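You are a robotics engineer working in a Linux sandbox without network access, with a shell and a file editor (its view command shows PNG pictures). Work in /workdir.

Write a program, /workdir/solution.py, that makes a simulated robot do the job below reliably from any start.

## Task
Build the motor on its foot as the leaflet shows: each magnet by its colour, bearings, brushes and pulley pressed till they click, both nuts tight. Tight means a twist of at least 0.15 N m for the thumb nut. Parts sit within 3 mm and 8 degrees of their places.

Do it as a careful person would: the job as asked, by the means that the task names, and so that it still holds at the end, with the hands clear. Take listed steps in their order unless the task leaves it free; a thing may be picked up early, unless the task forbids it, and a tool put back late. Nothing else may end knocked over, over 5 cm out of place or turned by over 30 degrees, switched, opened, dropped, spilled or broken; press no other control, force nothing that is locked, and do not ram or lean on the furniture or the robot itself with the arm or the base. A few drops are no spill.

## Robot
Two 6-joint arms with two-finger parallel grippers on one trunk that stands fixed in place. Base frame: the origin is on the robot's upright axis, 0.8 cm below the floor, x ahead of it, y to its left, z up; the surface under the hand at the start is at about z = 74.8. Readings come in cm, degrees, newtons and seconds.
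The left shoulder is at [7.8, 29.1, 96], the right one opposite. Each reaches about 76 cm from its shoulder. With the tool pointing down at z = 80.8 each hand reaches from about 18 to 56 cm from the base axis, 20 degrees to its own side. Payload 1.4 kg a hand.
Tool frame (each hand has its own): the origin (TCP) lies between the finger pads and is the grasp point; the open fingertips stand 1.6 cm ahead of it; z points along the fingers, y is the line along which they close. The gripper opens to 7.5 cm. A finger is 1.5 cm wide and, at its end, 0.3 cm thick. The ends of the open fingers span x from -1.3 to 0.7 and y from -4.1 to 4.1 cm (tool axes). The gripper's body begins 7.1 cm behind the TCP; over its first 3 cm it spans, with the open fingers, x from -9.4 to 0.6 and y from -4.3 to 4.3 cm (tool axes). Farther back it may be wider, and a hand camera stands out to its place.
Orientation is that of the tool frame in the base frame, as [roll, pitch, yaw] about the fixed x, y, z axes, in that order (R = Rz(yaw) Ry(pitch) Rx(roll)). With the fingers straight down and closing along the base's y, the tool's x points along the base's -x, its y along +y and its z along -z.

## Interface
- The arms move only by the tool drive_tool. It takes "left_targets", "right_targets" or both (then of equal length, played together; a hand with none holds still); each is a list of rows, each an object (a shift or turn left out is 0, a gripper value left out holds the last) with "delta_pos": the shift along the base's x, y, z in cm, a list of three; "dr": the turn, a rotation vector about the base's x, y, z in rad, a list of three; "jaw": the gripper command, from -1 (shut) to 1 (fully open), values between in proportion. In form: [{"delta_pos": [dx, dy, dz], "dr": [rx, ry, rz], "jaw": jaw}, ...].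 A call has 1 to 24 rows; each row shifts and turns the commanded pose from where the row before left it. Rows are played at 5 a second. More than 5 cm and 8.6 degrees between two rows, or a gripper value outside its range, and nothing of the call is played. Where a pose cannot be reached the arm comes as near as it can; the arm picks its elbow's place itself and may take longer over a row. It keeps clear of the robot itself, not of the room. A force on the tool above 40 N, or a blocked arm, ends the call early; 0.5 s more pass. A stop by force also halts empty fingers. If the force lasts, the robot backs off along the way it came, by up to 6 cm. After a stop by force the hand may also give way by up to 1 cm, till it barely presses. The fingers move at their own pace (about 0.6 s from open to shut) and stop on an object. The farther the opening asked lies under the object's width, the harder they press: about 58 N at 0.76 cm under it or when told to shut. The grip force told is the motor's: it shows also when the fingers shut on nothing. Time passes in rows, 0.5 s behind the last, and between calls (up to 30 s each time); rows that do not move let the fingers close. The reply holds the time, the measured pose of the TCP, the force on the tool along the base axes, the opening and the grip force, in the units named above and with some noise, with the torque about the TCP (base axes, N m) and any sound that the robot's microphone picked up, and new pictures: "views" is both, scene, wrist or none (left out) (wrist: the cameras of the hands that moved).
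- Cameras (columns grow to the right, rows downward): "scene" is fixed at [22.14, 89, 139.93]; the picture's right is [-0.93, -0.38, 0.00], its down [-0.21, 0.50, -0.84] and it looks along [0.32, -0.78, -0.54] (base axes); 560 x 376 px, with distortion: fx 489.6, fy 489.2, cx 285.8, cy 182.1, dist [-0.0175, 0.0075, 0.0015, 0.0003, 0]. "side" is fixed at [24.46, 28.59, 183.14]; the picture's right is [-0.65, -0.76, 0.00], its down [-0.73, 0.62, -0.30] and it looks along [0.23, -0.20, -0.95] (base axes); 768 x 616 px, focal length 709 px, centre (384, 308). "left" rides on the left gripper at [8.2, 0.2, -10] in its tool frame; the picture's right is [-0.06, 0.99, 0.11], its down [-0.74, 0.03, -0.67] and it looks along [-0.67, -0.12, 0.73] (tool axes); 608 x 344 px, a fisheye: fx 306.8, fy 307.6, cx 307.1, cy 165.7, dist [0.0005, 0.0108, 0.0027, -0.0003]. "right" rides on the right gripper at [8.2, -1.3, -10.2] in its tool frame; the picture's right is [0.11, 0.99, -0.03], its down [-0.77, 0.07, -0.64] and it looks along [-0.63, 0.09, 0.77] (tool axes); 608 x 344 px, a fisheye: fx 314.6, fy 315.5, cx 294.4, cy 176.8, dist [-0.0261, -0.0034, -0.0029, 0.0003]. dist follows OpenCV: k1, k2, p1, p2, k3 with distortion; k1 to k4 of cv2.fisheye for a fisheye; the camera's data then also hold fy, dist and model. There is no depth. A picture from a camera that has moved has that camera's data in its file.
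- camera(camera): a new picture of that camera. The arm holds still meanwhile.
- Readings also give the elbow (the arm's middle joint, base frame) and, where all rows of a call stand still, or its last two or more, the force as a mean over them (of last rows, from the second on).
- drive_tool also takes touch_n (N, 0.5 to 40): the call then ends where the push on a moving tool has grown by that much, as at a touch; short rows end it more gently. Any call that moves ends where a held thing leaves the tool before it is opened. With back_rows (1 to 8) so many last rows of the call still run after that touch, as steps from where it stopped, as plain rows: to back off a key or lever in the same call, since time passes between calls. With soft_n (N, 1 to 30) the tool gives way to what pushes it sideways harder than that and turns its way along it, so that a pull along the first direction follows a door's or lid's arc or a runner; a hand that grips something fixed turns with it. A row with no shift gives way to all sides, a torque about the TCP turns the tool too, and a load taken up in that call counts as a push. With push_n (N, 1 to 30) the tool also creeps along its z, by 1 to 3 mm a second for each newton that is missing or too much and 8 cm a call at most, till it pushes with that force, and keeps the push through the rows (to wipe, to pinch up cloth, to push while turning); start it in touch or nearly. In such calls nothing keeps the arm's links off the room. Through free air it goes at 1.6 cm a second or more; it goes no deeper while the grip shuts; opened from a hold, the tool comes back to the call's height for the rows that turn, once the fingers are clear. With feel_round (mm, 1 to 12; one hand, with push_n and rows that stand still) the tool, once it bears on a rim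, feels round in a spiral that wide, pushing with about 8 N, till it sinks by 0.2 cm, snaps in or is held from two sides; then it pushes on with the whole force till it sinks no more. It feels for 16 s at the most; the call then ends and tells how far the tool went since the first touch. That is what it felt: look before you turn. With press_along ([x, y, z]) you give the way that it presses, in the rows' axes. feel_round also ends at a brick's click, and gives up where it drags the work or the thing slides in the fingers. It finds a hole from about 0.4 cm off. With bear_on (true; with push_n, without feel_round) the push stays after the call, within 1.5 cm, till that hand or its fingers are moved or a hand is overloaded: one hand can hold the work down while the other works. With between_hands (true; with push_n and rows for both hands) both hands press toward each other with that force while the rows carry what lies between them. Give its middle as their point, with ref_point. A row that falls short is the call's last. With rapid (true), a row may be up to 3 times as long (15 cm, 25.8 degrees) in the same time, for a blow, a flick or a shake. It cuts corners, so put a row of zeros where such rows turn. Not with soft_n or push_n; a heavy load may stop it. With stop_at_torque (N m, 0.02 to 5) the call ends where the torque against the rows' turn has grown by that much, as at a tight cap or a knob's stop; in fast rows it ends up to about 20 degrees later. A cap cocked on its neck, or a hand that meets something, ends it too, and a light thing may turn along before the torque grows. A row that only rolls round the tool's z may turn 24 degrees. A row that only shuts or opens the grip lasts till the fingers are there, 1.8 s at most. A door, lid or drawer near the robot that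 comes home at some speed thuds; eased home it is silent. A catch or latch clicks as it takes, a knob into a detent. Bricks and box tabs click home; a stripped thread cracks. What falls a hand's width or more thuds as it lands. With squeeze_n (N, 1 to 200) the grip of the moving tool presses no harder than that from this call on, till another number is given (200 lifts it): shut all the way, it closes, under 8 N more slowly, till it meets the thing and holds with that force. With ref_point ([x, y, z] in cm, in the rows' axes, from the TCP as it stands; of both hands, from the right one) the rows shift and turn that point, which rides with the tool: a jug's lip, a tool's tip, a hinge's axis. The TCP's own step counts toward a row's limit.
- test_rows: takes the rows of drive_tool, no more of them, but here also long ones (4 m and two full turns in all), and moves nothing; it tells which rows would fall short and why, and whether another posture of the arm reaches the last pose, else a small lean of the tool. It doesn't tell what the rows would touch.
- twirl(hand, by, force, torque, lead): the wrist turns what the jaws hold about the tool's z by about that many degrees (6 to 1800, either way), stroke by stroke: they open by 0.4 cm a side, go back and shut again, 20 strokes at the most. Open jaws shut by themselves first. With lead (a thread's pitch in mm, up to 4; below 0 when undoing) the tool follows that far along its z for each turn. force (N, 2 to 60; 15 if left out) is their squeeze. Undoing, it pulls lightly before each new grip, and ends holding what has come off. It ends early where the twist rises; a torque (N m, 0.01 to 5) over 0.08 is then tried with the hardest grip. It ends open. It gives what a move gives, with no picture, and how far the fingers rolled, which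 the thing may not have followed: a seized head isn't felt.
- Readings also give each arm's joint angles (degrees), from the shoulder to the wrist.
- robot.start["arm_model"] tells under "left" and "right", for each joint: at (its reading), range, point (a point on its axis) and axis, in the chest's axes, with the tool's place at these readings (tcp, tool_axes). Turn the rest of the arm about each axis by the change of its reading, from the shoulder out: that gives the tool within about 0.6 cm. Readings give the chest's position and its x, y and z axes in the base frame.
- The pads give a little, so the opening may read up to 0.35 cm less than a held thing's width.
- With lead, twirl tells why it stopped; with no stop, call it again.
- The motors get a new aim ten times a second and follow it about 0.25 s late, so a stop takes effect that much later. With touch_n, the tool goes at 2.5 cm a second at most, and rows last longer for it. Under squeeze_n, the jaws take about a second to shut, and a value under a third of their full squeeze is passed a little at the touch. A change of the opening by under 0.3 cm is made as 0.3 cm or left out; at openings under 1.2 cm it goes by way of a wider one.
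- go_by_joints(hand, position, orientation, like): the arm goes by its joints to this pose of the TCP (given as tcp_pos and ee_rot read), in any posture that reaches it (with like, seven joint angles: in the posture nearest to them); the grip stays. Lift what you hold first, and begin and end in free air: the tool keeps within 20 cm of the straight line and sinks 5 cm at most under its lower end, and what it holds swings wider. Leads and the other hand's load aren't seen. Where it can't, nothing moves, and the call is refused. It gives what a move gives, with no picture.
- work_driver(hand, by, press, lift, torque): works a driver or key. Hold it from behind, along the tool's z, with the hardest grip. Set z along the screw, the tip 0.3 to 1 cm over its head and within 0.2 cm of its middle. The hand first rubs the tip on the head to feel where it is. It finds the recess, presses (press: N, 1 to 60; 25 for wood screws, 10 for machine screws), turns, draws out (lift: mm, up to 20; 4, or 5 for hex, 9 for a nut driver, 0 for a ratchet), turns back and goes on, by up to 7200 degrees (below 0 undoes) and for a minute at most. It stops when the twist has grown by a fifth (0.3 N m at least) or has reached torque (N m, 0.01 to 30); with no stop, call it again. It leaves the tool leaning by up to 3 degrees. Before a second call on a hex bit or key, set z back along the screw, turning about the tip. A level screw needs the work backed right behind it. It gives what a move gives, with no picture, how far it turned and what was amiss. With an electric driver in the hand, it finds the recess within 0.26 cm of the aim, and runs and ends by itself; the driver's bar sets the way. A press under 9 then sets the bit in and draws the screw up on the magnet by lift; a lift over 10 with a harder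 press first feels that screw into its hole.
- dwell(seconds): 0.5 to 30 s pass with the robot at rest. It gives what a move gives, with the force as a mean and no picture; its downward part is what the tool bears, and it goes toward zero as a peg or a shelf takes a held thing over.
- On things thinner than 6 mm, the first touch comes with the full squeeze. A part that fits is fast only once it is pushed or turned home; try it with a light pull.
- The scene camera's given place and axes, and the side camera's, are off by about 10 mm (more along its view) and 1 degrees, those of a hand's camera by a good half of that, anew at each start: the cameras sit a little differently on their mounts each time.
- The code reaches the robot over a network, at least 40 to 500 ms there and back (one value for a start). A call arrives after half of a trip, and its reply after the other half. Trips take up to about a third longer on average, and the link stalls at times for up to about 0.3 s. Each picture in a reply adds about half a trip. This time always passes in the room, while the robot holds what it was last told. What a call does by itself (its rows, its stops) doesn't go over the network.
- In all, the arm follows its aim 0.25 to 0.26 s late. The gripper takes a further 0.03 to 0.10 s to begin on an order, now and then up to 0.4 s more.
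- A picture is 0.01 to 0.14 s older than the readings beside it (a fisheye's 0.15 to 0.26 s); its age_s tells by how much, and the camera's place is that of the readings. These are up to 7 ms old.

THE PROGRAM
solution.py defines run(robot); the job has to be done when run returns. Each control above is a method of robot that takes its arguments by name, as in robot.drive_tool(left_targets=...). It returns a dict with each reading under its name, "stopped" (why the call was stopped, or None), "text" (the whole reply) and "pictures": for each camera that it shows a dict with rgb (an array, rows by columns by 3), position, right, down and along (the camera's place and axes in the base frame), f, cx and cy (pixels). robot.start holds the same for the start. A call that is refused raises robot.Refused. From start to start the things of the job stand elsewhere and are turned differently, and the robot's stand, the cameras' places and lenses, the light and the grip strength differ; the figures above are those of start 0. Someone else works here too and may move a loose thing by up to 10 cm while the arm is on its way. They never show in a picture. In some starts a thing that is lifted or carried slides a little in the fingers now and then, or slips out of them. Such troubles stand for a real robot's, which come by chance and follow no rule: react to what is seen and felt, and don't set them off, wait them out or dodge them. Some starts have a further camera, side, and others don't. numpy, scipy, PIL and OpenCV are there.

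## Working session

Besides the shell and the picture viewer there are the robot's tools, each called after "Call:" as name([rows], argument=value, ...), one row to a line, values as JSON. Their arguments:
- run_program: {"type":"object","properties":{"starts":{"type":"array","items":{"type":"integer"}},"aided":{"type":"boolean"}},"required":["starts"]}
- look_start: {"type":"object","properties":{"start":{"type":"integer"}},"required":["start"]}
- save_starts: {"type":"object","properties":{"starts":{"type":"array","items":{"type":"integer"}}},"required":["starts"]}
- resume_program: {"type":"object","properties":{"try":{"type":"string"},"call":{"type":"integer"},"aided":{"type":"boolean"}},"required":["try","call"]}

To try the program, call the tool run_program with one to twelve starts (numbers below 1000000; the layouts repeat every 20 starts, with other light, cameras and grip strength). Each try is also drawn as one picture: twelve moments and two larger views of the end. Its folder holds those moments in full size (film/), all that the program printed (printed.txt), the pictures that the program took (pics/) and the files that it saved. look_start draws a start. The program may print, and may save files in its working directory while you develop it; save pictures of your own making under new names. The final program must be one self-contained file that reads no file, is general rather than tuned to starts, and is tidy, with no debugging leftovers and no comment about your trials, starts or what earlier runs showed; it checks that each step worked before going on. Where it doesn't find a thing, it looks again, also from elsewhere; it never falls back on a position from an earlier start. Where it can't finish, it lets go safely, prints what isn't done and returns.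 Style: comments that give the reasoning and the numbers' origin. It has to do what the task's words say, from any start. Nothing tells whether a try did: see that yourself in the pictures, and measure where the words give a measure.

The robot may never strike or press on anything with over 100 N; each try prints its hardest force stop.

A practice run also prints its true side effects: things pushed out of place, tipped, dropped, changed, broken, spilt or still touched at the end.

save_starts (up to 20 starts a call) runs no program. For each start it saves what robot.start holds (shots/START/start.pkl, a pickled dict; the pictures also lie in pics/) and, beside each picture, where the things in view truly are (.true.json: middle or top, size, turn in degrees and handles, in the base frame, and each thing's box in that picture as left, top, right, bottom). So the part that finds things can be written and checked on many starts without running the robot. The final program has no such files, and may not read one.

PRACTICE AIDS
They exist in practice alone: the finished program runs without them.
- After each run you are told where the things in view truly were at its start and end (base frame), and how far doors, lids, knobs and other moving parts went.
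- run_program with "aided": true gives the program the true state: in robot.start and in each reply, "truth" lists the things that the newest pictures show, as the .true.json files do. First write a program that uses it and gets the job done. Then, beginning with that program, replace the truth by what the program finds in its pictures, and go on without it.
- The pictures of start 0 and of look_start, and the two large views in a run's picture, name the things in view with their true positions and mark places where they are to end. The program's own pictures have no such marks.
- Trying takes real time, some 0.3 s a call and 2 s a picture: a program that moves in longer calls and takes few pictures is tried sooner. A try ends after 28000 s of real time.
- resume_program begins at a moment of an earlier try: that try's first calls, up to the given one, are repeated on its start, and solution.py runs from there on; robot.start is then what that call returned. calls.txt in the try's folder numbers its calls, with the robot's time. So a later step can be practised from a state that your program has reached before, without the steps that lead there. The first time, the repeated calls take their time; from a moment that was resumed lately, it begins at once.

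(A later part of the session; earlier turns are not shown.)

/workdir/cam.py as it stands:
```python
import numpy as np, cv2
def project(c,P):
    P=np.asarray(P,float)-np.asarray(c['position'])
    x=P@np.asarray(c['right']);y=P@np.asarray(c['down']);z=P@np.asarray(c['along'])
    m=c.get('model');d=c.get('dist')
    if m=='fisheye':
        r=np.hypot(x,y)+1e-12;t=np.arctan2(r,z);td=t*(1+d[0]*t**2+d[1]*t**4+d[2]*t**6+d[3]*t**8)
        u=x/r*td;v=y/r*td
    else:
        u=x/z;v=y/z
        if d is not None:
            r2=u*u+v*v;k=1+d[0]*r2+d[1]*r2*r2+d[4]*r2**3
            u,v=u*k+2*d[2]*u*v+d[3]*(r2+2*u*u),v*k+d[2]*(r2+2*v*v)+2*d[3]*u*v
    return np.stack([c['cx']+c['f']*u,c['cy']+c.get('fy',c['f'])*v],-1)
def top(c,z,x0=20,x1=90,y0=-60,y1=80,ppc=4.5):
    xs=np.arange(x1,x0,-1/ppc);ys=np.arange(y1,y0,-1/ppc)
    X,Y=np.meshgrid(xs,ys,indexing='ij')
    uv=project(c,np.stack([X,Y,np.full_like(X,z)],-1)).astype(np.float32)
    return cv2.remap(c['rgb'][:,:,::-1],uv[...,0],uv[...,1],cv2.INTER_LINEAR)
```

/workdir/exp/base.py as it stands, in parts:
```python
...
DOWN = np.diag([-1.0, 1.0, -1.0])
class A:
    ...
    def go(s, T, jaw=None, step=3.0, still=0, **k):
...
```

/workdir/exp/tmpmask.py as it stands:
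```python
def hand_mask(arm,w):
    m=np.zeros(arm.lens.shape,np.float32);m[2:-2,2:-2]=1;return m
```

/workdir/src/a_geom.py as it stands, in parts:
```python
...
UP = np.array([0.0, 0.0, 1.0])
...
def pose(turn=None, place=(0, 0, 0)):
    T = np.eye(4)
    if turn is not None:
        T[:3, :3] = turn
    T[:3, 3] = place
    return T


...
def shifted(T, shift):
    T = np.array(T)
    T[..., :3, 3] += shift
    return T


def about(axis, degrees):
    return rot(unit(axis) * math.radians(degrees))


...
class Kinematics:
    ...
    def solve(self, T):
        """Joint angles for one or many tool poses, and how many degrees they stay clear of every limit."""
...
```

```bash
cd /workdir && cat src/e_table.py
```

```text
# ---------------------------------------------------------------- the table's grain as a map

GRID = 8                               # map cells per cm: a hand camera's resolution from 38 cm
MAP_LOW, MAP_SIZE = np.array([16.0, -72.0]), (76 * GRID, 160 * GRID)
BLOCK = 24                             # cells per patch: 3 cm hold several streaks of the grain
# What the calibrated arm model leaves open: degrees per joint, then rad and cm at the camera.
JOINT_DOUBT = np.array([0.14, 0.1, 0.1, 0.16, 0.16, 0.2])
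POSE_DOUBT = np.array([0.001] * 3 + [0.03] * 3)


class View:
    """One picture of a hand camera with the arm's state; T is the best estimate of the camera's pose."""

    def __init__(self, arm, picture):
        self.arm, self.lens, self.rgb = arm, arm.lens, np.ascontiguousarray(picture["rgb"])
        self.q = arm.kin.refine(arm.q, stated_pose(picture) @ inverse(arm.stated_mount))
        self.slack, self.width = arm.slack.copy(), arm.width
        self.T = self.predicted()
        self.other_hand = (arm.other.tool(), arm.other.width)
        self.floats = None

    @property
    def free(self):
        return hand_mask(self.arm, self.width)

    def image(self):
        if self.floats is None:
            self.floats = self.rgb.astype(np.float32)
        return self.floats

    def hands(self):
        return (self.T @ inverse(self.arm.mount), self.width), self.other_hand

    def angles(self):
        return self.q + self.arm.bend(self.q) - self.slack

    def predicted(self):
        return self.arm.kin.forward(self.angles()) @ self.arm.mount

    def jacobian(self):
        return self.arm.kin.jacobian(self.angles(), self.T[:3, 3]) * math.radians(1)

    def doubt(self):
        J = self.jacobian() * JOINT_DOUBT
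        return J @ J.T + np.diag(POSE_DOUBT ** 2)

    def project(self, points):
        return self.lens.project((points - self.T[:3, 3]) @ self.T[:3, :3])

    def shows(self, uv):
        return sample(self.free, uv) > 0.99

    def logs(self):
        return np.log(blur(self.rgb.astype(np.float32), 0.9) + 8)


def tints(logs):
    """Two colour measures free of brightness: the first is even all over the table, the second shows its grain."""
    return logs @ np.array([[-0.4, 1.0], [1.0, -0.7], [-0.6, -0.3]], np.float32)


class Grain:
    """The grain on a piece of the map, with weights that say where it is known."""

    def __init__(self, texture, weight, soft=0.0):
        self.texture = blur(texture, soft) if soft else texture
        self.weight = weight
        self.inner = cv2.erode((weight > 0).astype(np.float32), disc(2))
        self.dx, self.dy = cv2.Sobel(self.texture, -1, 1, 0) / 8, cv2.Sobel(self.texture, -1, 0, 1) / 8

    def flow(self, other):
        """Patch centres, how far the other's grain lies from this one's there (cells), and root weights."""
        rows, columns = (n // BLOCK for n in self.texture.shape)
        both = self.inner * other.inner

        def mean(x):
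            return cv2.resize((x * both)[:rows * BLOCK, :columns * BLOCK], (columns, rows), interpolation=cv2.INTER_AREA)

        full = mean(1) > 0.5
        if not full.any():
            return np.zeros((0, 2)), np.zeros((0, 2)), np.zeros((0, 2, 2))
        change = self.texture - other.texture
        # Products of the two pictures' gradients: their noise is independent and drops out.
        mixed = mean(self.dx * other.dy + self.dy * other.dx) / 2
        H = np.stack([mean(self.dx * other.dx), mixed, mixed, mean(self.dy * other.dy)], -1)[full].reshape(-1, 2, 2).astype(float)
        pull = np.stack([mean((self.dx + other.dx) * change), mean((self.dy + other.dy) * change)], -1)[full] / 2
        values, vectors = np.linalg.eigh(H)
        noise = mean(change * change)[full] + 1e-7
        good = (values[:, 0] > 1e-9) & (mean(self.texture * other.texture)[full] > 0.6 * noise)
        # About 20 independent samples lie in a patch.
        weight = np.sqrt(20 * values[good] / noise[good, None])[..., None] * vectors[good].transpose(0, 2, 1) * GRID
        return (np.argwhere(full)[good][:, ::-1] + 0.5) * BLOCK, np.linalg.solve(H[good], pull[good][..., None])[..., 0], weight


class Table:
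    """The table top's height and grain. Matching pictures on it finds where the cameras truly were."""

    def __init__(self, height):
        self.z = height
        self.tint = {}
        self.sum, self.weight = np.zeros(MAP_SIZE[::-1], np.float32), np.zeros(MAP_SIZE[::-1], np.float32)

    def points(self, cells):
        xy = cells / GRID + MAP_LOW
        return np.concatenate([xy, np.full(xy.shape[:-1] + (1,), self.z)], -1)

    def learn_colour(self, views):
        for side in {view.arm.side for view in views}:
            seen = []
            for view in views:
                if view.arm.side == side:
                    uv, sharp = self.lookup(view)
                    uv = uv[::8, 14 * GRID:46 * GRID:8][sharp[::8, 14 * GRID:46 * GRID:8] > 0]
                    seen.append(sample(tints(view.logs()), uv[view.shows(uv)]))
            self.tint[side] = np.median(np.concatenate(seen), 0)

    def lookup(self, view, window=None):
        """For each map cell its pixel in the view, and a weight that falls with the pixel's size on the table."""
        (x0, y0), (x1, y1) = window or ((0, 0), MAP_SIZE)
        coarse = np.stack(np.meshgrid(np.arange(x0, x1, 4), np.arange(y0, y1, 4)), -1) + 1.5
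        points = self.points(coarse)
        stretch = ((points - view.T[:3, 3]) ** 2).sum(-1) / max(view.T[2, 3] - self.z, 0.1)
        fine = cv2.resize(np.dstack([view.project(points), stretch]).astype(np.float32), (x1 - x0, y1 - y0))
        return np.ascontiguousarray(fine[..., :2]), (fine[..., 2] < 110) / (1 + (fine[..., 2] / 45) ** 4)

    def grain(self, view, window=None, hidden=None):
        logs = view.logs()
        tint = tints(logs)
        edge = np.sqrt((cv2.Sobel(logs, -1, 1, 0) ** 2 + cv2.Sobel(logs, -1, 0, 1) ** 2).sum(-1)) / 8
        bare = (np.abs(tint[..., 0] - self.tint[view.arm.side][0]) < 0.08) & (edge < 0.06)
        bare = cv2.morphologyEx(bare.astype(np.uint8), cv2.MORPH_CLOSE, disc(1)) * view.free
        bare = cv2.erode(bare if hidden is None else bare * ~hidden, disc(2))
        uv, sharp = self.lookup(view, window)
        known = ((cv2.remap(bare, uv, None, cv2.INTER_LINEAR) > 0.99) & (sharp > 0)).astype(np.float32)
        flat = cv2.remap(np.ascontiguousarray(tint[..., 1]), uv, None, cv2.INTER_LINEAR) * known
        # A band pass: without the sensor's grain, and without the slow changes of the light.
        texture = blur(flat, 1) / (blur(known, 1) + 1e-5) - blur(flat, 6) / (blur(known, 6) + 1e-5)
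        return texture * known, (known * sharp).astype(np.float32)

    def rays(self, view, cells):
        return unit(apply(inverse(view.T), self.points(cells)))

    def hits(self, T, rays):
        """Where a camera's rays meet the table, and how that changes as the camera turns and shifts."""
        d = rays @ T[:3, :3].T
        reach = d * ((self.z - T[2, 3]) / d[:, 2:])
        slide = np.concatenate([np.tile(np.eye(2), (len(d), 1, 1)), (-d[:, :2] / d[:, 2:])[..., None]], -1)
        return T[:2, 3] + reach[:, :2], np.concatenate([np.cross(reach[:, None], slide), slide], -1)

    def coarse_matches(self, views):
        """Features of the grain, for pictures that may still be 10 cm out of register."""
        sift, found, matches = cv2.SIFT_create(contrastThreshold=0.02, edgeThreshold=30), [], []
        for view in views:
            texture, weight = self.grain(view)
            image = np.clip(128 + 2000 * texture, 0, 255).astype(np.uint8)
            keys = list({k.pt: k for k in sift.detect(image, cv2.erode((weight > 0).astype(np.uint8), disc(4)))}.values())
            for key in keys:
                key.angle = 0
            keys, codes = sift.compute(image, keys)
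            found.append((np.array([k.pt for k in keys]), codes))
        for i, j in itertools.combinations(range(len(views)), 2):
            if min(len(found[i][0]), len(found[j][0])) < 10:
                continue
            pairs = [a for a, b in cv2.BFMatcher().knnMatch(found[i][1], found[j][1], 2) if a.distance < 0.8 * b.distance]
            a, b = found[i][0][[p.queryIdx for p in pairs]], found[j][0][[p.trainIdx for p in pairs]]
            near = np.linalg.norm(a - b, axis=1) < 15 * GRID
            if near.sum() < 8:
                continue
            warp, agree = cv2.estimateAffine2D(a[near], b[near], ransacReprojThreshold=5)
            if warp is not None and agree.sum() >= 8 and np.abs(warp[:, :2] - np.eye(2)).max() < 0.5:
                keep = np.flatnonzero(near)[agree[:, 0] > 0]
                matches.append((i, j, self.rays(views[i], a[keep]), self.rays(views[j], b[keep]),
                                np.tile(np.eye(2) / 0.15, (len(keep), 1, 1))))
        return matches

    def fine_matches(self, views):
        grains, matches = [Grain(*self.grain(view)) for view in views], []
        for i, j in itertools.combinations(range(len(views)), 2):
            cells, shift, weight = grains[i].flow(grains[j])
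            if len(cells) >= 4:
                matches.append((i, j, self.rays(views[i], cells - shift / 2), self.rays(views[j], cells + shift / 2), weight))
        return matches

    def adjust(self, arms, views, matches, rounds):
        """Least squares over the cameras' poses, each arm's joint offsets and camera mount, and the table's height."""
        count = len(views)
        size = 6 * count + 15 * len(arms) + 1
        heights = [view.T[2, 3] - self.z for view in views]
        for left in range(rounds, 0, -1):
            H, g = np.zeros((size, size)), np.zeros(size)

            def add(index, J, r, information=None):
                JT = J.T if information is None else J.T @ information
                H[np.ix_(index, index)] += JT @ J
                g[index] += JT @ r

            for i, j, a, b, weight in matches:
                (x, Ja), (y, Jb) = self.hits(views[i].T, a), self.hits(views[j].T, b)
                # Misses count relative to the cameras' height, or shrinking everything would lessen them.
                height = views[i].T[2, 3] + views[j].T[2, 3] - 2 * self.z
                weight = weight * (heights[i] + heights[j]) / height
                r, J = (weight @ (x - y)[..., None])[..., 0], weight @ np.concatenate([Ja, -Jb], -1)
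                J[..., [5, 11]] -= r[..., None] / height
                J = np.concatenate([J, -J[..., [5]] - J[..., [11]]], -1)
                trust = 1 / np.hypot(1, np.linalg.norm(r, axis=1) / max(2, 1.6 ** (left - 2)))
                add(np.r_[6 * i:6 * i + 6, 6 * j:6 * j + 6, size - 1],
                    (J * trust[:, None, None]).reshape(-1, 13), (r * trust[:, None]).ravel())
            for i, view in enumerate(views):
                first = 6 * count + 15 * arms.index(view.arm)
                axes = np.kron(np.eye(2), view.arm.kin.forward(view.angles())[:3, :3])
                add(np.r_[6 * i:6 * i + 6, first:first + 15], np.hstack([np.eye(6), -view.jacobian(), -axes, -np.eye(6)[:, 3:]]),
                    difference(view.T, view.predicted()), np.linalg.inv(view.doubt()))
            for k, arm in enumerate(arms):
                first = 6 * count + 15 * k
                add(np.r_[first:first + 6], np.eye(6), arm.offset, np.diag(np.array([0.4, 0.3, 0.3, 2.5, 2.5, 2.5]) ** -2))
                add(np.r_[first + 6:first + 12], np.eye(6), difference(arm.mount, arm.seen_mount), arm.mount_information)
                add(np.r_[first + 12:first + 15], np.eye(3), arm.kin.shift, np.diag(np.array([1.5, 0.6, 0.3]) ** -2))
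                # In a working posture the fingertips lie only some millimetres from their reading.
                J = np.hstack([arm.kin.jacobian(WORKING)[3:] * math.radians(1), np.eye(3)])
                add(np.r_[first:first + 6, first + 12:first + 15], J, J @ np.r_[arm.offset, arm.kin.shift], np.eye(3) / 0.4 ** 2)
            H[-1, -1] += 0.1
            step = -np.linalg.solve(H, g)
            for i, view in enumerate(views):
                view.T = moved(view.T, step[6 * i:6 * i + 6])
            for k, arm in enumerate(arms):
                first = 6 * count + 15 * k
                arm.offset = arm.offset + step[first:first + 6]
                arm.mount = moved(arm.mount, step[first + 6:first + 12])
                arm.kin.shift = arm.kin.shift + step[first + 12:first + 15]
            self.z += step[-1]

    def calibrate(self, arms, views):
        self.learn_colour(views)
        self.adjust(arms, views, self.coarse_matches(views), 10)
        for _ in range(2):
            self.adjust(arms, views, self.fine_matches(views), 3)
        for view in views:
            texture, weight = self.grain(view)
            self.sum += texture * weight
            self.weight += weight

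    def register(self, view, hidden=None):
        """Corrects a new picture's camera pose by the map; the arm's model fills in what the grain leaves open."""
        middle = (view.T[:2, 3] + 16 * view.T[:2, 2] - MAP_LOW) * GRID
        low = np.clip((middle - 30 * GRID).astype(int), 0, np.array(MAP_SIZE) - 60 * GRID)
        window = (tuple(low), tuple(low + 60 * GRID))
        cut = np.s_[low[1]:low[1] + 60 * GRID, low[0]:low[0] + 60 * GRID]
        mapped = self.sum[cut] / (self.weight[cut] + 1e-6)
        expected, information = view.predicted(), np.linalg.inv(2 * view.doubt())
        H = information
        for soft in (2.0, 0.8, 0.0):
            texture, known = self.grain(view, window, hidden)
            cells, shift, weight = Grain(texture, known, soft).flow(Grain(mapped, self.weight[cut], soft))
            rays, places = self.rays(view, cells + low - shift / 2), self.points(cells + low + shift / 2)[:, :2]
            for tolerance in (12, 5, 2, 2):
                x, J = self.hits(view.T, rays)
                r = (weight @ (x - places)[..., None])[..., 0]
                trust = 1 / np.hypot(1, np.linalg.norm(r, axis=1) / tolerance)
                J, r = (weight @ J * trust[:, None, None]).reshape(-1, 6), (r * trust[:, None]).ravel()
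                H = J.T @ J + information
                view.T = moved(view.T, -np.linalg.solve(H, J.T @ r + information @ difference(view.T, expected)))
        view.information, view.patches = H, len(cells)
```

```bash
cd /workdir && cat src/f_fit.py; cat ed.py ut.py exp/base.py
```

```text
# ---------------------------------------------------------------- fitting shapes to the edges in pictures

class Profiles:
    """How strong an edge a view shows at each half pixel across expected edges."""

    def __init__(self, view, points, directions, reach):
        self.view, self.points = view, points
        self.uv = view.project(points)
        ahead = unit(view.project(points + 0.02 * directions) - self.uv)
        self.normal = ahead[:, ::-1] * [1, -1]
        self.offsets = np.arange(-reach - 1.5, reach + 1.6, 0.5)
        across = self.uv[:, None] + self.normal[:, None] * self.offsets[:, None]
        lines = sample(view.image(), across + ahead[:, None] * np.array([-1.3, 0, 1.3])[:, None, None, None], cv2.INTER_CUBIC)
        self.slope = gaussian_filter1d(lines.mean(0), 1.3, axis=1, order=1, mode="nearest") * 2
        skew = gaussian_filter1d(lines[2] - lines[0], 1.3, axis=1, mode="nearest") / 2.6
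        self.raw = np.sqrt(np.maximum((self.slope ** 2).sum(-1) - (skew ** 2).sum(-1), 0))
        # Half strength at a step of some 8 % a pixel, which is well above the sensor's grain.
        level = 3 + 0.08 * lines[1].mean((1, 2))[:, None]
        self.strength = self.raw ** 2 / (self.raw ** 2 + level ** 2)

    def jacobian(self, pivot):
        """Pixels across each edge for a turn about pivot and for a shift."""
        shift = np.stack([((self.view.project(self.points + 0.01 * e) - self.uv) * self.normal).sum(1) * 100 for e in np.eye(3)], 1)
        return np.c_[np.cross(self.points - pivot, shift), shift]

    def peaks(self, expected, width):
        """The place and strength of the likeliest edge near the expected offsets."""
        raw, rows = self.raw, np.arange(len(self.raw))
        crest = (raw[:, 1:-1] >= raw[:, :-2]) & (raw[:, 1:-1] > raw[:, 2:])
        merit = crest * self.strength[:, 1:-1] * raw[:, 1:-1] ** 0.3
        k = (merit * np.exp(-0.5 * ((self.offsets[1:-1] - expected[:, None]) / width) ** 2)).argmax(1) + 1
        a, b, c = raw[rows, k - 1], raw[rows, k], raw[rows, k + 1]
        return self.offsets[k] + np.clip(0.25 * (c - a) / (2 * b - a - c + 1e-6), -0.25, 0.25), self.strength[rows, k] * crest[rows, k - 1]


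def align(profiles, pivot, basis, offset, search):
    """The twist basis @ x that lays expected edges on seen ones; x + offset is a priori normal with unit spread.

    Returns x, its covariance and the share of the edges that is then found in the pictures.
    """
    Js = [p.jacobian(pivot) @ basis for p in profiles]
    size = basis.shape[1]
    x = np.zeros(size)
    if search:
        rng = np.random.default_rng(0)
        # Trials are spread where the pictures can tell them apart, and draw together round the best ones.
        pixels = math.sqrt(np.mean(np.vstack(Js) ** 2) * size)
        trials = np.vstack([x, rng.normal(0, 1.1, (900, size)) - offset])
        for spread in (0.3, 0.1, 0.0):
            merit = -0.004 * ((trials + offset) ** 2).sum(1)
            for p, J in zip(profiles, Js):
                table = gaussian_filter1d(p.strength, max(pixels * spread, 0.5), axis=1, mode="constant")[::2]
                table[:, [0, -1]] = 0
                k = np.clip((J[::2] @ trials.T - p.offsets[0]) * 2 + 0.5, 0, table.shape[1] - 1).astype(int)
                merit += np.take_along_axis(table, k, 1).sum(0) * 2 / sum(map(len, Js))
            best = trials[np.argsort(-merit)[:10]]
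            trials = np.vstack([best, np.repeat(best, 50, 0) + rng.normal(0, spread + 1e-9, (500, size))])
        x = best[0]
    for width in (2.0, 1.4, 1.0, 0.8, 0.8):
        H, g, found = np.eye(size), x + offset, []
        for p, J in zip(profiles, Js):
            place, strength = p.peaks(J @ x, width)
            miss = J @ x - place
            found.append(strength / (1 + (miss / width) ** 2) ** 2)
            # Half a pixel of error per edge point; neighbours share much of theirs.
            weight = found[-1] / 0.5 ** 2 * min(1, 150 / len(J))
            H, g = H + J.T @ (J * weight[:, None]), g + J.T @ (miss * weight)
        x = x - np.linalg.solve(H, g)
    return x, np.linalg.inv(H), np.concatenate(found).mean()


def unhidden(view, points, others):
    """Which points the view shows, with the hands as they stood and the other bodies in the way."""
    eye = view.T[:3, 3]
    seen = sample(view.lens.lit, view.project(points), cv2.INTER_NEAREST) > 0
    for tool, width in view.hands():
        a, b = (apply(inverse(tool), p) for p in (points, eye))
        for piece in HAND:
            seen &= ~piece.blocks(a, b, width, 0.14)
    rays = unit(eye - points)
    for other in others:
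        seen &= other.entries(points, rays, 0.025).min(0) > np.linalg.norm(eye - points, axis=-1)
    return seen


def spread(turn, shift):
    """A basis of twists from the spreads of the turn (degrees) and of the shift (cm) along the base's axes."""
    sigma = np.r_[np.radians(turn) * np.ones(3), np.array(shift) * np.ones(3)]
    return np.diag(sigma)[:, sigma > 0]


def on_table(turn, shift):
    return spread((0, 0, turn), (shift, shift, 0))


class Fit:
    """Moves bodies, as one rigid group, onto their edges in the views."""

    def __init__(self, bodies, views, basis, others=(), rounds=3, search=True):
        self.pivot, self.x = bodies[0].middle(), np.zeros(basis.shape[1])
        self.support, self.count, self.doubt = 0.0, 0, basis @ basis.T
        self.change = np.eye(4)
        starts = [body.T for body in bodies]
        for turn in range(rounds):
            wide, profiles = search and turn < (rounds + 1) // 3, []
            for view in views:
                eye, edges = view.T[:3, 3], []
                for body in bodies:
                    points, directions = body.edges(eye)
                    seen = unhidden(view, points, [b for b in (*bodies, *others) if b is not body])
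                    seen &= np.abs((unit(points - eye) * directions).sum(1)) < 0.97
                    edges.append(np.c_[points, directions][seen])
                edges = np.vstack(edges)
                if len(edges) >= 6:
                    sway = np.abs(basis[3:]).max() + np.abs(basis[:3]).max() * bodies[0].shape.radius
                    reach = min(3 + 2.2 * sway * view.lens.focal[0] / np.linalg.norm(eye - self.pivot), 60) if wide else 4
                    profiles.append(Profiles(view, edges[:, :3], edges[:, 3:], round(reach)))
            if not profiles:
                self.support, self.count = 0.0, 0
                break
            step, doubt, self.support = align(profiles, self.pivot + (basis @ self.x)[3:], basis, self.x, wide)
            self.x, self.doubt = self.x + step, basis @ doubt @ basis.T
            self.count = sum(len(p.uv) for p in profiles)
            self.change = moved(pose(None, self.pivot), basis @ self.x) @ pose(None, -self.pivot)
            for body, T in zip(bodies, starts):
                body.T = self.change @ T
        self.twist = basis @ self.x


def finger_edges(width, eye):
    points, directions = [], []
    for side, (k, count) in itertools.product((1, -1), enumerate((14, 4, 3, 14, 20, 6))):
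        # The pad's edges are outlines only when the camera looks at the pad's face.
        if k >= 2 or width / 2 - side * eye[1] > 1.0 and width > 1.5:
            a, b = (FINGER_OUTLINES[side][k:k + 2] + [0, width / 2, 0]) * [1, side, 1]
            margin = 0.3 if count < 5 else 0.1
            points.append(a + (b - a) * np.linspace(margin, 1 - margin, count)[:, None])
            directions.append(np.tile(unit(b - a), (count, 1)))
    return np.vstack(points), np.vstack(directions)


def find_mount(arm, views):
    """Where the camera truly sits on the hand: the fingers, open and shut, are its calibration target."""
    basis, x, eye = spread(0.45, (0.45, 0.45, 0.65)), np.zeros(6), arm.stated_mount[:3, 3]
    for reach in (50, 50, 4, 4, 4):
        profiles = []
        for view in views:
            view.T = moved(arm.stated_mount, basis @ x)
            profiles.append(Profiles(view, *finger_edges(view.width if view.width > 0.05 else SHUT, eye), reach))
        step, doubt, support = align(profiles, eye, -basis, x, reach > 4)
        x = x + step
    if support < 0.4:
        x, doubt = 0 * x, np.eye(6)
    arm.mount = arm.seen_mount = moved(arm.stated_mount, basis @ x)
    arm.mount_information = np.linalg.inv(basis @ doubt @ basis.T + np.diag(POSE_DOUBT ** 2))
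    for view in views:
        view.T = view.predicted()
    return support
def sub(f,*pairs):
    s=open(f).read()
    for a,b in zip(pairs[::2],pairs[1::2]):
        assert s.count(a)==1,(f,a,s.count(a)); s=s.replace(a,b)
    open(f,'w').write(s)
def between(f,a,b,new):
    s=open(f).read();assert s.count(a)==1,(f,a,s.count(a));i=s.index(a);j=s.index(b,i+1) if b else len(s)
    open(f,'w').write(s[:i]+new+s[j:])
import pickle,glob,cv2,numpy as np,sys
sys.path.insert(0,'/workdir/src')
np.set_printoptions(suppress=True,precision=3,linewidth=200)
def rd(n,s='*'): return glob.glob(f'/workdir/runs/{int(n):03d}_start{s}')[0]
def load(n,s='*'): return pickle.load(open(rd(n,s)+'/log.pkl','rb'))
def grid(ims,w,path='/tmp/a.png'):
    H=max(i.shape[0] for i in ims);W=max(i.shape[1] for i in ims)
    ims=[np.pad(i,((0,H-i.shape[0]),(0,W-i.shape[1]),(0,0))) for i in ims]
    while len(ims)%w: ims.append(ims[0]*0)
    cv2.imwrite(path,np.vstack([np.hstack(ims[i:i+w]) for i in range(0,len(ims),w)]))
def bgr(p): return np.ascontiguousarray(p['rgb'][:,:,::-1])
def lab(im,t):
    im=im.copy();cv2.putText(im,str(t),(4,16),0,.55,(0,255,255),1,cv2.LINE_AA);return im
from cam import project
def look(p,P,half=4,n=380):
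    """virtual pinhole view centred on P, world-up upright; half = half width in cm at P"""
    c=np.asarray(p['position']);z=np.asarray(P,float)-c;z/=np.linalg.norm(z)
    x=np.cross(z,[0,0,1]);x/=np.linalg.norm(x);y=np.cross(z,x)
    g=np.linspace(-half,half,n);U,V=np.meshgrid(g,g)
    uv=project(p,np.asarray(P)+U[...,None]*x+V[...,None]*y).astype(np.float32)
    return cv2.remap(bgr(p),uv[...,0],uv[...,1],cv2.INTER_LANCZOS4)
def plot(series,yl=None,xl=None,size=(400,170),title='',line=False):
    """series: list of (x,y,colour or colours)"""
    W,H=size;im=np.full((H,W,3),255,np.uint8)
    X=np.concatenate([np.ravel(s[0]) for s in series]);Y=np.concatenate([np.ravel(s[1]) for s in series])
    xl=xl or (X.min(),X.max()+1e-9);yl=yl or (Y.min(),Y.max()+1e-9)
    f=lambda x,y:(int(3+(x-xl[0])/(xl[1]-xl[0])*(W-6)),int(np.clip(H-3-(y-yl[0])/(yl[1]-yl[0])*(H-6),-5,H+5)))
    st=10**np.floor(np.log10((yl[1]-yl[0])/1.5))
    for y in np.arange(np.ceil(yl[0]/st),yl[1]/st+1e-6)*st: cv2.line(im,f(xl[0],y),f(xl[1],y),(120,)*3 if abs(y)<1e-9 else (220,)*3)
    C=dict(r=(0,0,255),b=(255,0,0),y=(0,190,190),g=(0,150,0),k=(0,0,0),m=(200,0,200))
    for x,y,c in series:
        for i in range(len(x)):
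            k=C[c if isinstance(c,str) else c[i]];cv2.circle(im,f(x[i],y[i]),2,k,-1)
            if line and i: cv2.line(im,f(x[i-1],y[i-1]),f(x[i],y[i]),k)
    cv2.rectangle(im,(0,0),(W-1,H-1),(0,0,0));cv2.putText(im,f'{title} x{xl[0]:.3g}..{xl[1]:.3g} y{yl[0]:.3g}..{yl[1]:.3g}',(4,12),0,.4,(0,0,0),1,cv2.LINE_AA);return im

import pickle, time
class Log:
    def __init__(s, robot):
        s.r = robot; s.log = [("start", {}, robot.start)]; s.start = robot.start; s.Refused = robot.Refused; s.last = robot.start
    def __getattr__(s, n):
        f = getattr(s.r, n)
        def g(**k):
            t = time.time()
            o = f(**k); o["wall"] = time.time() - t
            s.log.append((n, k, o))
            if "left_tcp_pos" in o: s.last = o
            return o
        return g
    def save(s):
        pickle.dump(s.log, open("log.pkl", "wb"))
def reading(o, side):
    return pose(Rotation.from_euler("xyz", o[side + "_ee_rot"], degrees=True).as_matrix(), o[side + "_tcp_pos"])
DOWN = np.diag([-1.0, 1.0, -1.0])
class A:
    def __init__(s, r, side):
        s.r = r; s.side = side; s.cmd = reading(r.start, side); s.k = Kinematics(r.start, side) if "arm_model" in r.start else None
    def now(s): return reading(s.r.last, s.side)
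    def go(s, T, jaw=None, step=3.0, still=0, **k):
        d = T[:3, 3] - s.cmd[:3, 3]; w = rotvec(T[:3, :3] @ s.cmd[:3, :3].T)
        n = max(1, int(np.ceil(max(np.linalg.norm(d) / step, np.linalg.norm(w) / 0.12))))
        rows = [{"delta_pos": (d / n).tolist(), "dr": (w / n).tolist()} for i in range(n)] + [{} for i in range(still)]
        if jaw is not None: rows[0]["jaw"] = jaw
        while rows:
            o = s.r.drive_tool(**{s.side + "_targets": rows[:24]}, **k); rows = rows[24:]
        s.cmd = T.copy(); N = s.now()
        if VERB or o["stopped"]: print(s.side[0], "t%.1f w%.1f" % (o["clock"], o["wall"]), T[:3, 3].round(2), "err", (N[:3, 3] - T[:3, 3]).round(2), np.degrees(rotvec(N[:3, :3] @ T[:3, :3].T)).round(1), "F", o[s.side + "_contact_force"],
              "dq", (s.k.solve(N)[0] - s.k.solve(T)[0]).round(2), o["stopped"])
        return o
np.set_printoptions(suppress=True, precision=3, linewidth=200)
def run(robot):
    r = Log(robot)
    try: main(r)
    except Exception as e:
        import traceback; open('err.txt','w').write(traceback.format_exc()); print('CRASH',repr(e)[:150])
    finally: r.save()
def campose(p):
    u,_,vt=np.linalg.svd(np.array([p["right"],p["down"],p["along"]]).T)
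    return pose(u@vt,p["position"])
def viewpose(a, P, az, el, d, zmin, offs=(0,8,15)):
    C = inverse(reading(a.r.start,a.side)) @ campose(a.r.start["pictures"][a.side])
    best=None
    for daz in range(-180,180,10):
      for sp in range(-60,61,15):
        for off in offs:
          A_=np.radians(az+daz); E=np.radians(el)
          z=np.array([np.cos(A_)*np.cos(E),np.sin(A_)*np.cos(E),-np.sin(E)]); x=np.array([-np.sin(A_),np.cos(A_),0])
          R=np.array([x,np.cross(z,x),z]).T@about([0,0,1],sp)@about([1,0,0],-off)
          T=pose(R,np.array(P)-z*d)@inverse(C)
          q,m=a.k.solve(T)
          low=apply(T,[[0,4.1,1.6],[0,-4.1,1.6],[-9.4,5,-7],[-9.4,-5,-7],[10,0,-8]])[:,2].min()
          if m>4 and low>zmin:
            c=abs(daz)+abs(sp)*.5+off*.3
            if best is None or c<best[0]: best=(c,T)
    return None if best is None else best[1]
def hop(a,T,z=93,**k):
    U=a.cmd.copy(); U[2,3]=max(U[2,3],z); a.go(U,step=4)
    U=T.copy(); U[2,3]=max(U[2,3],z); a.go(U,step=4)
    return a.go(T,still=2,**k)
VERB=False
def play(a, qs, **k):
    rows=[]
    for q in qs:
        T=a.k.forward(q)
        rows.append({"delta_pos":(T[:3,3]-a.cmd[:3,3]).tolist(),"dr":rotvec(T[:3,:3]@a.cmd[:3,:3].T).tolist()}); a.cmd=T
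    o=a.r.drive_tool(**{a.side+"_targets":rows},**k)
    if o["stopped"]: print("STOP",o["stopped"])
    return a.k.solve(a.now())[0]
def jgo(a,q,still=0,**k):
    qa=a.k.solve(a.cmd)[0]
    n=int(max(np.abs((q-qa)*[1.3,1.3,1.3,1,1,1]).sum()/7.5,1))+1
    qs=[qa+(q-qa)*t for t in np.linspace(0,1,n+1)[1:]]+[q]*still
    while len(qs)>24: play(a,qs[:24]); qs=qs[24:]
    return play(a,qs,**k)
```

View /workdir/start0/pics/000_side.png

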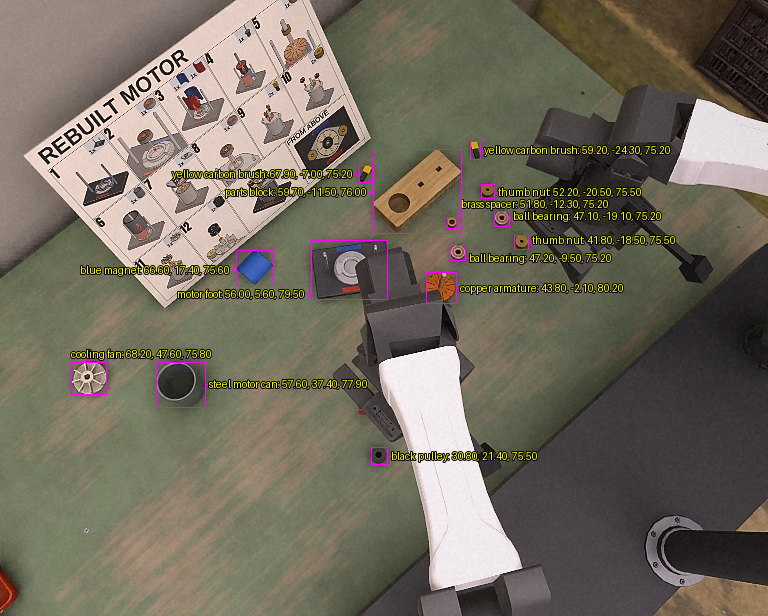

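View /workdir/start0/pics/000_scene.png

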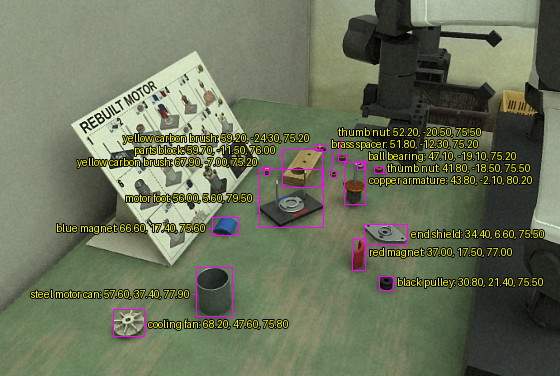

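```bash
cd /workdir && cat exp/meas.py tr.py exp/off7.py exp/e5.py; ls runs exp shots/0 shots/0/pics; cat shots/0/pics/*scene*.true.json | head -c 3500
```

```text
exec(open('/workdir/exp/off7.py').read().split("if __name__")[0])
KIND={'ball bearing':'bearing','black pulley':'pulley','blue magnet':'blue magnet','red magnet':'red magnet','brass spacer':'spacer','cooling fan':'fan','copper armature':'armature','end shield':'shield','motor foot':'foot','parts block':'block','steel motor can':'can','thumb nut':'nut','yellow carbon brush':'brush'}
def body_of(t,z,scale,flip=1):
    k=KIND[t['name']];R=about(UP,t['yaw'])@about([1,0,0],t['tilt']*flip*(-1 if k=='red magnet' else 1))
    b=Body(k,pose(R),scale);b.T[:3,3]=np.array(t['centre'])-b.middle();b.T[2,3]+=z-b.corners()[:,2].min();return b
def zoom(v,bodies,half=None,n=450,P=None,draw=True,gam=.65):
    P=bodies[0].middle() if P is None else P;half=half or bodies[0].shape.radius*1.05
    c=v.T[:3,3];z=unit(P-c);x=unit(np.cross(z,UP));y=np.cross(z,x)
    g=np.linspace(-half,half,n);U,W=np.meshgrid(g,g)
    uv=v.project(P+U[...,None]*x+W[...,None]*y).astype(np.float32)
    im=cv2.remap(np.ascontiguousarray(v.rgb[:,:,::-1]),uv,None,cv2.INTER_LANCZOS4);im=(255*(im/255.)**gam).astype(np.uint8)
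    for b in bodies if draw else ():
        p,_=b.edges(c);p=p[unhidden(v,p,[o for o in bodies if o is not b])]-c;p=p*(np.linalg.norm(P-c)/(p@z))[:,None]
        for a in (np.c_[p@x,p@y]/half+1)/2*(n-1): cv2.circle(im,tuple(int(k) for k in a*16),14,(255,0,255),-1,cv2.LINE_AA,4)
    return im
DATA={}
def get(name,s):
    if s not in DATA: DATA[s]=getviews(s)+(load(7,s)[0][2]['truth'],)
    V,tb,arms,tr=DATA[s];vs=[v for v in V if v.tag==name]
    sc=[t for t in tr if t['name']=='motor foot'][0]['size'][0]/12.4
    b=body_of(min([t for t in tr if t['name']==name],key=lambda t:t['centre'][0]),tb.z,sc)
    f=Fit([b],vs,on_table(3,.4),rounds=5);print(name,s,f.twist[2:5]*[57,1,1],round(f.support,2))
    return b,vs
if __name__=='__main__':
    ims=[]
    for a in sys.argv[1:]:
        n,s=a.split(':');n=[k for k in KIND if n in k][0];b,vs=get(n,int(s))
        ims+=[zoom(v,[b]) for v in vs]
    grid(ims,4)
import json,glob,pickle
def truth(s):
    out=[]
    for f in sorted(glob.glob(f'/workdir/shots/{s}/pics/*.true.json')):
        for t in json.load(open(f))['things']:
            if not any(o['name']==t['name'] and o['centre']==t['centre'] for o in out): out.append(t)
    return sorted(out,key=lambda t:t['name'])
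if __name__=='__main__':
    names={}
    for s in range(20):
        for t in truth(s): names.setdefault(t['name'],[]).append((s,t))
    for n,l in names.items():
        print(n)
        print('  '+' | '.join(f"{s}:{t['centre'][0]:.0f},{t['centre'][1]:.0f} y{t['yaw']:.0f} t{t['tilt']}" for s,t in l))
        print('  sizes',sorted(set(tuple(t['size']) for s,t in l)))
    print([ (s,'side' in pickle.load(open(f'shots/{s}/start.pkl','rb'))['pictures']) for s in range(20)])
import sys;sys.path.insert(0,'/workdir')
from ut import *
import time,os
exec(open('/workdir/exp/tmpmask.py').read()+''.join(open(f).read() for f in sorted(glob.glob('/workdir/src/[a-f]_*.py'))))
def getviews(s,cache=True):
    L=load(7,s)
    class R: start=L[0][2]
    arms=[Arm(R,x) for x in('left','right')]
    V=[];arms[0].other,arms[1].other=arms[1],arms[0]
    for a in arms: a.seen_mount=a.mount; a.mount_information=np.diag(np.array([.009]*3+[.6]*3)**-2); a.cT=a.reading
    for _,k,o in L[1:]:
        for a in arms:
            m=a.q
            for row in k.get(a.side+'_targets',[]):
                a.cT=moved(a.cT,np.r_[row.get('dr',[0,0,0]),row.get('delta_pos',[0,0,0])]);c=a.kin.solve(a.cT)[0]
                d=np.clip(m,c-BAND,c+BAND);a.slack=np.clip(a.slack+d-m,-PLAY,PLAY);m=d
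            a.read(o)
            if a.side in o['pictures']:
                v=View(a,o['pictures'][a.side]);v.tag=o.get('tag');v.truth=o['truth'];V.append(v)
    f=f'/tmp/v7_{s}.pkl'
    tb=Table(74.)
    if cache and os.path.exists(f):
        Ts,tb.__dict__,ar=pickle.load(open(f,'rb'))
        for v,T in zip(V,Ts): v.T=T
        for a,x in zip(arms,ar): a.offset,a.mount,a.kin.shift=x
    else:
        for a in arms: print('mount',find_mount(a,[v for v in V if v.arm is a and v.tag=='survey'][::3]+[v for v in V if v.arm is a and v.tag=='finger'][-1:]))
        for v in V: v.T=v.predicted()
        t=time.time();tb.calibrate(arms,[v for v in V if v.tag=='survey']);print('time',time.time()-t,'z',tb.z,L[0][2]['truth'][0]['foot_top_z'])
        for a in arms: print(a.offset.round(2),a.kin.shift.round(2),(difference(a.mount,a.stated_mount)*[57,57,57,1,1,1]).round(2))
        t=time.time();E=[]
        for v in V:
            if v.tag!='survey':
                v.T=v.predicted();tb.register(v);E.append(np.r_[difference(v.T,v.predicted())*[57,57,57,1,1,1],v.patches,np.sqrt(np.diag(np.linalg.inv(v.information)))*[57,57,57,1,1,1]])
        E=np.array(E);print((time.time()-t)/len(E),E.mean(0).round(2),E.std(0).round(2),np.abs(E).max(0).round(2),sep='\n')
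        pickle.dump(([v.T for v in V],tb.__dict__,[(a.offset,a.mount,a.kin.shift) for a in arms]),open(f,'wb'))
    return V,tb,arms
if __name__=='__main__':
    ims=[]
    for s in (17,7):
        V,tb,arms=getviews(s,False)
SV=[[-35,12,92,76,90,0],[-25,42,58,70,90,-80],[-10,42,58,80,110,70],[0,0,110,70,90,0],[10,42,58,75,70,-70],[25,45,55,60,90,0],[30,42,58,75,70,85],[50,10,95,75,90,20],[50,25,80,75,105,90]]
def main(r):
    L = A(r, "left"); R = A(r, "right")
    th={}
    for t in r.start["truth"]: th.setdefault(t["name"],[]).append(t)
    z0=th["motor foot"][0]["foot_top_z"][0]
    def tag(t): r.log[-1][2]["tag"]=t
    for a in (L,R): jgo(a,np.array(SV[0],float))
    for a in (L,R):
        a.go(a.cmd,jaw=-1)
        for q in SV: jgo(a,np.array(q,float),still=2,views="wrist"); tag("survey")
        jgo(a,np.array([-10,30,80,70,60 if a is L else 60,90.]))
        for j in (-1,-.5,0,.5,1): a.go(a.cmd,jaw=j,still=4,views="wrist"); tag("finger")
        jgo(a,np.array(SV[0],float))
    rng=np.random.default_rng(1)
    a=L
    for roll in (-110,-55,0,55,110):
        T=pose(about(UP,45+roll)@DOWN,[33,-10,z0+15]); R.go(T,still=2,views="wrist"); tag("posed")
        for az,el in ((-100,25),(-70,40)):
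            U=viewpose(L,T[:3,3]+[0,0,4],az,el,33,z0+15,offs=(-15,-8))
            L.go(U,still=2,views="wrist"); tag("other")
    jgo(R,np.array(SV[0],float))
    obs=np.array([[*t["centre"][:2],t["foot_top_z"][1],max(t["size"])/2] for t in r.start["truth"]])
    G=np.array([[0,4.1,1.6],[0,-4.1,1.6],[-9.4,6,-7],[-9.4,-6,-7],[0,6,-7],[0,-6,-7],[-4,0,-7],[-3,5,-3],[-3,-5,-3],[10,0,-8],[2,0,-12],[-4,0,-15],[-4,0,-22]])
    for a,sg in ((L,1),(R,-1)):
        C = inverse(reading(r.start,a.side)) @ campose(r.start["pictures"][a.side])
        for n in sorted(th,key=lambda n:th[n][0]["centre"][1]*sg):
            t=min(th[n],key=lambda t:t["centre"][0])
            if t["centre"][1]*sg<0: continue
            P=np.array(t["centre"]); size=max(t["size"]); 
            if n=="motor foot": P[2]-=2.5
            cand=[]
            for i in range(2500):
                Rm=rot(np.r_[rng.normal(0,.5,2),0])@about(UP,rng.uniform(-180,180))@DOWN
                d=rng.uniform(10,16)+size*.8
                T=pose(Rm,P-Rm@apply(C,unit([rng.uniform(-.2,.2),rng.uniform(-.3,-.1),1])*d))
                g=apply(T,G)
                if g[:,2].min()<z0+2.5 or g[:,0].min()<20 or g[:,0].max()>70: continue
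                if (np.maximum(np.linalg.norm(g[:,None,:2]-obs[:,:2],axis=-1)-obs[:,3]-2,g[:,None,2]-obs[:,2])<2.5).any(): continue
                if a.k.solve(T)[1]>3: cand.append((d,unit(P-(T@C)[:3,3]),T))
            got=[]
            for k in range(4 if cand else 0):
                c=max(cand,key=lambda c:min([np.linalg.norm(c[1]-g) for g in got]+[1])-c[0]*.08); got.append(c[1])
                U=a.cmd.copy(); 
                for W in (U,c[2]):
                    h=max(h for h in range(0,20) if h==0 or (W[2,3]+h<z0+18 and a.k.solve(shifted(W,[0,0,h]))[1]>0))
                    q=a.k.solve(shifted(W,[0,0,h]))[0]
                    if W is U: a.go(shifted(W,[0,0,h]))
                    q2=q.copy()
                    while apply(a.k.forward(q2),G)[:,2].min()<z0+15: q2[1]-=2
                    jgo(a,q2)
                jgo(a,q); a.go(c[2],still=2,views="wrist"); tag(n)
        q=a.k.solve(a.cmd)[0]; q[1]-=25; jgo(a,q); jgo(a,np.array(SV[0],float))
exp:
ba1.py
ba2.py
ba3.py
base.py
dims.py
e1.py
e2.py
e3.py
e4.py
e5.py
e6.py
fing1.py
fing2.py
fing3.py
meas.py
off7.py
tmpmask.py

runs:
002_start0
003_start3
004_start0
004_start5
004_start8
005_start0
005_start5
006_start17
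006_start3
007_start17
007_start7
008_start15
008_start19
008_start5
008_start6

shots/0:
pics
start.pkl

shots/0/pics:
000_left.json
000_left.png
000_left.true.json
000_right.json
000_right.png
000_right.true.json
000_scene.json
000_scene.png
000_scene.true.json
000_side.json
000_side.png
000_side.true.json
{"time_s": 0.0, "things": [{"name": "motor foot", "centre": [56.0, 5.6, 79.5], "size": [12.2, 8.3, 9.4], "yaw": -121.0, "tilt": 0, "foot_top_z": [74.8, 84.2], "box": [259, 169, 323, 227]}, {"name": "copper armature", "centre": [43.8, -2.1, 80.2], "size": [4.6, 4.6, 10.8], "yaw": 1.0, "tilt": 0, "foot_top_z": [74.8, 85.6], "box": [344, 162, 365, 204]}, {"name": "brass spacer", "centre": [51.8, -12.3, 75.2], "size": [1.6, 1.6, 0.8], "yaw": -32.0, "tilt": 0, "foot_top_z": [74.8, 75.6], "box": [331, 171, 336, 177]}, {"name": "steel motor can", "centre": [57.6, 37.4, 77.9], "size": [5.7, 5.7, 6.1], "yaw": -99.0, "tilt": 0, "foot_top_z": [74.8, 80.9], "box": [196, 267, 232, 316]}, {"name": "end shield", "centre": [34.4, 6.6, 75.5], "size": [9.5, 5.7, 1.3], "yaw": -11.0, "tilt": 0, "foot_top_z": [74.8, 76.1], "box": [364, 224, 407, 244]}, {"name": "cooling fan", "centre": [68.2, 47.6, 75.8], "size": [4.9, 4.9, 2.0], "yaw": 114.0, "tilt": 0, "foot_top_z": [74.8, 76.8], "box": [113, 309, 144, 336]}, {"name": "ball bearing", "centre": [47.2, -9.5, 75.2], "size": [2.4, 2.4, 0.8], "yaw": -47.0, "tilt": 0, "foot_top_z": [74.8, 75.6]}, {"name": "red magnet", "centre": [37.0, 17.5, 77.0], "size": [4.3, 1.5, 4.3], "yaw": -90.0, "tilt": 0, "foot_top_z": [74.8, 79.2], "box": [352, 239, 365, 270]}, {"name": "blue magnet", "centre": [66.6, 17.4, 75.6], "size": [4.3, 1.5, 4.3], "yaw": 10.0, "tilt": 90, "foot_top_z": [74.8, 76.3], "box": [212, 217, 238, 235]}, {"name": "ball bearing", "centre":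 [47.1, -19.1, 75.2], "size": [2.4, 2.4, 0.8], "yaw": -102.0, "tilt": 0, "foot_top_z": [74.8, 75.6], "box": [357, 161, 364, 169]}, {"name": "yellow carbon brush", "centre": [67.9, -7.0, 75.2], "size": [1.2, 0.8, 2.9], "yaw": 21.0, "tilt": 90, "foot_top_z": [74.8, 75.6], "box": [264, 167, 269, 175]}, {"name": "yellow carbon brush", "centre": [59.2, -24.3, 75.2], "size": [1.2, 0.8, 2.9], "yaw": 62.0, "tilt": 90, "foot_top_z": [74.8, 75.6], "box": [316, 145, 326, 151]}, {"name": "thumb nut", "centre": [52.2, -20.5, 75.5], "size": [2.2, 2.2, 1.3], "yaw": -167.0, "tilt": 0, "foot_top_z": [74.8, 76.1], "box": [338, 154, 346, 161]}, {"name": "thumb nut", "centre": [41.8, -18.5, 75.5], "size": [2.2, 2.2, 1.3], "yaw": 65.0, "tilt": 0, "foot_top_z": [74.8, 76.1], "box": [374, 166, 383, 173]}, {"name": "black pulley", "centre": [30.8, 21.4, 75.5], "size": [2.4, 2.4, 1.4], "yaw": -92.0, "tilt": 0, "foot_top_z": [74.8, 76.2], "box": [379, 276, 393, 290]}, {"name": "parts block", "centre": [59.7, -11.5, 76.0], "size": [14.8, 5.9, 2.4], "yaw": -87.0, "tilt": 0, "foot_top_z": [74.8, 77.2], "box": [282, 149, 322, 187]}]}
```

```bash
cd /workdir && cat > exp/e7.py <<'EOF'
def main(r):
    global VERB
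    VERB=True
    L = A(r, "left")
    f=[t for t in r.start["truth"] if t["name"]=="motor foot"][0]
    z0=f["foot_top_z"][0]; c=np.array(f["centre"]); c[2]=z0
    d=about(UP,f["yaw"])[:,0]*3.84
    P=max((c+d,c-d),key=lambda p:p[1])+[0,0,6.5]
    az=math.degrees(math.atan2(P[1]-30,P[0]-6))
    R=about(UP,az)@about([0,1,0],-35)@about(UP,180)@DOWN
    T=pose(R,P); print(L.k.solve(T))
    L.go(shifted(T,-R[:,2]*8),jaw=0,still=2)
    L.go(T,step=1.5,still=2,views="wrist")
    o=L.go(T,jaw=-1,still=5); print(o["left_grip_width"])
    o=L.go(shifted(T,[-7,7,0]),step=.8,still=3,views="both"); print(o["text"][:600])
    o=L.go(shifted(T,[-7,7,7]),step=.8,still=3,views="both")
    print([t for t in o["truth"] if t["name"]=="motor foot"])
    o=L.go(shifted(T,[-7,7,0]),step=.5,still=3)
    o=L.go(L.cmd,jaw=0,still=3)
    L.go(shifted(L.cmd,-R[:,2]*10),still=2)
EOF
cat src/a_geom.py src/b_view.py src/c_arm.py exp/base.py exp/e7.py > solution.py
```

```text
(no output)
```

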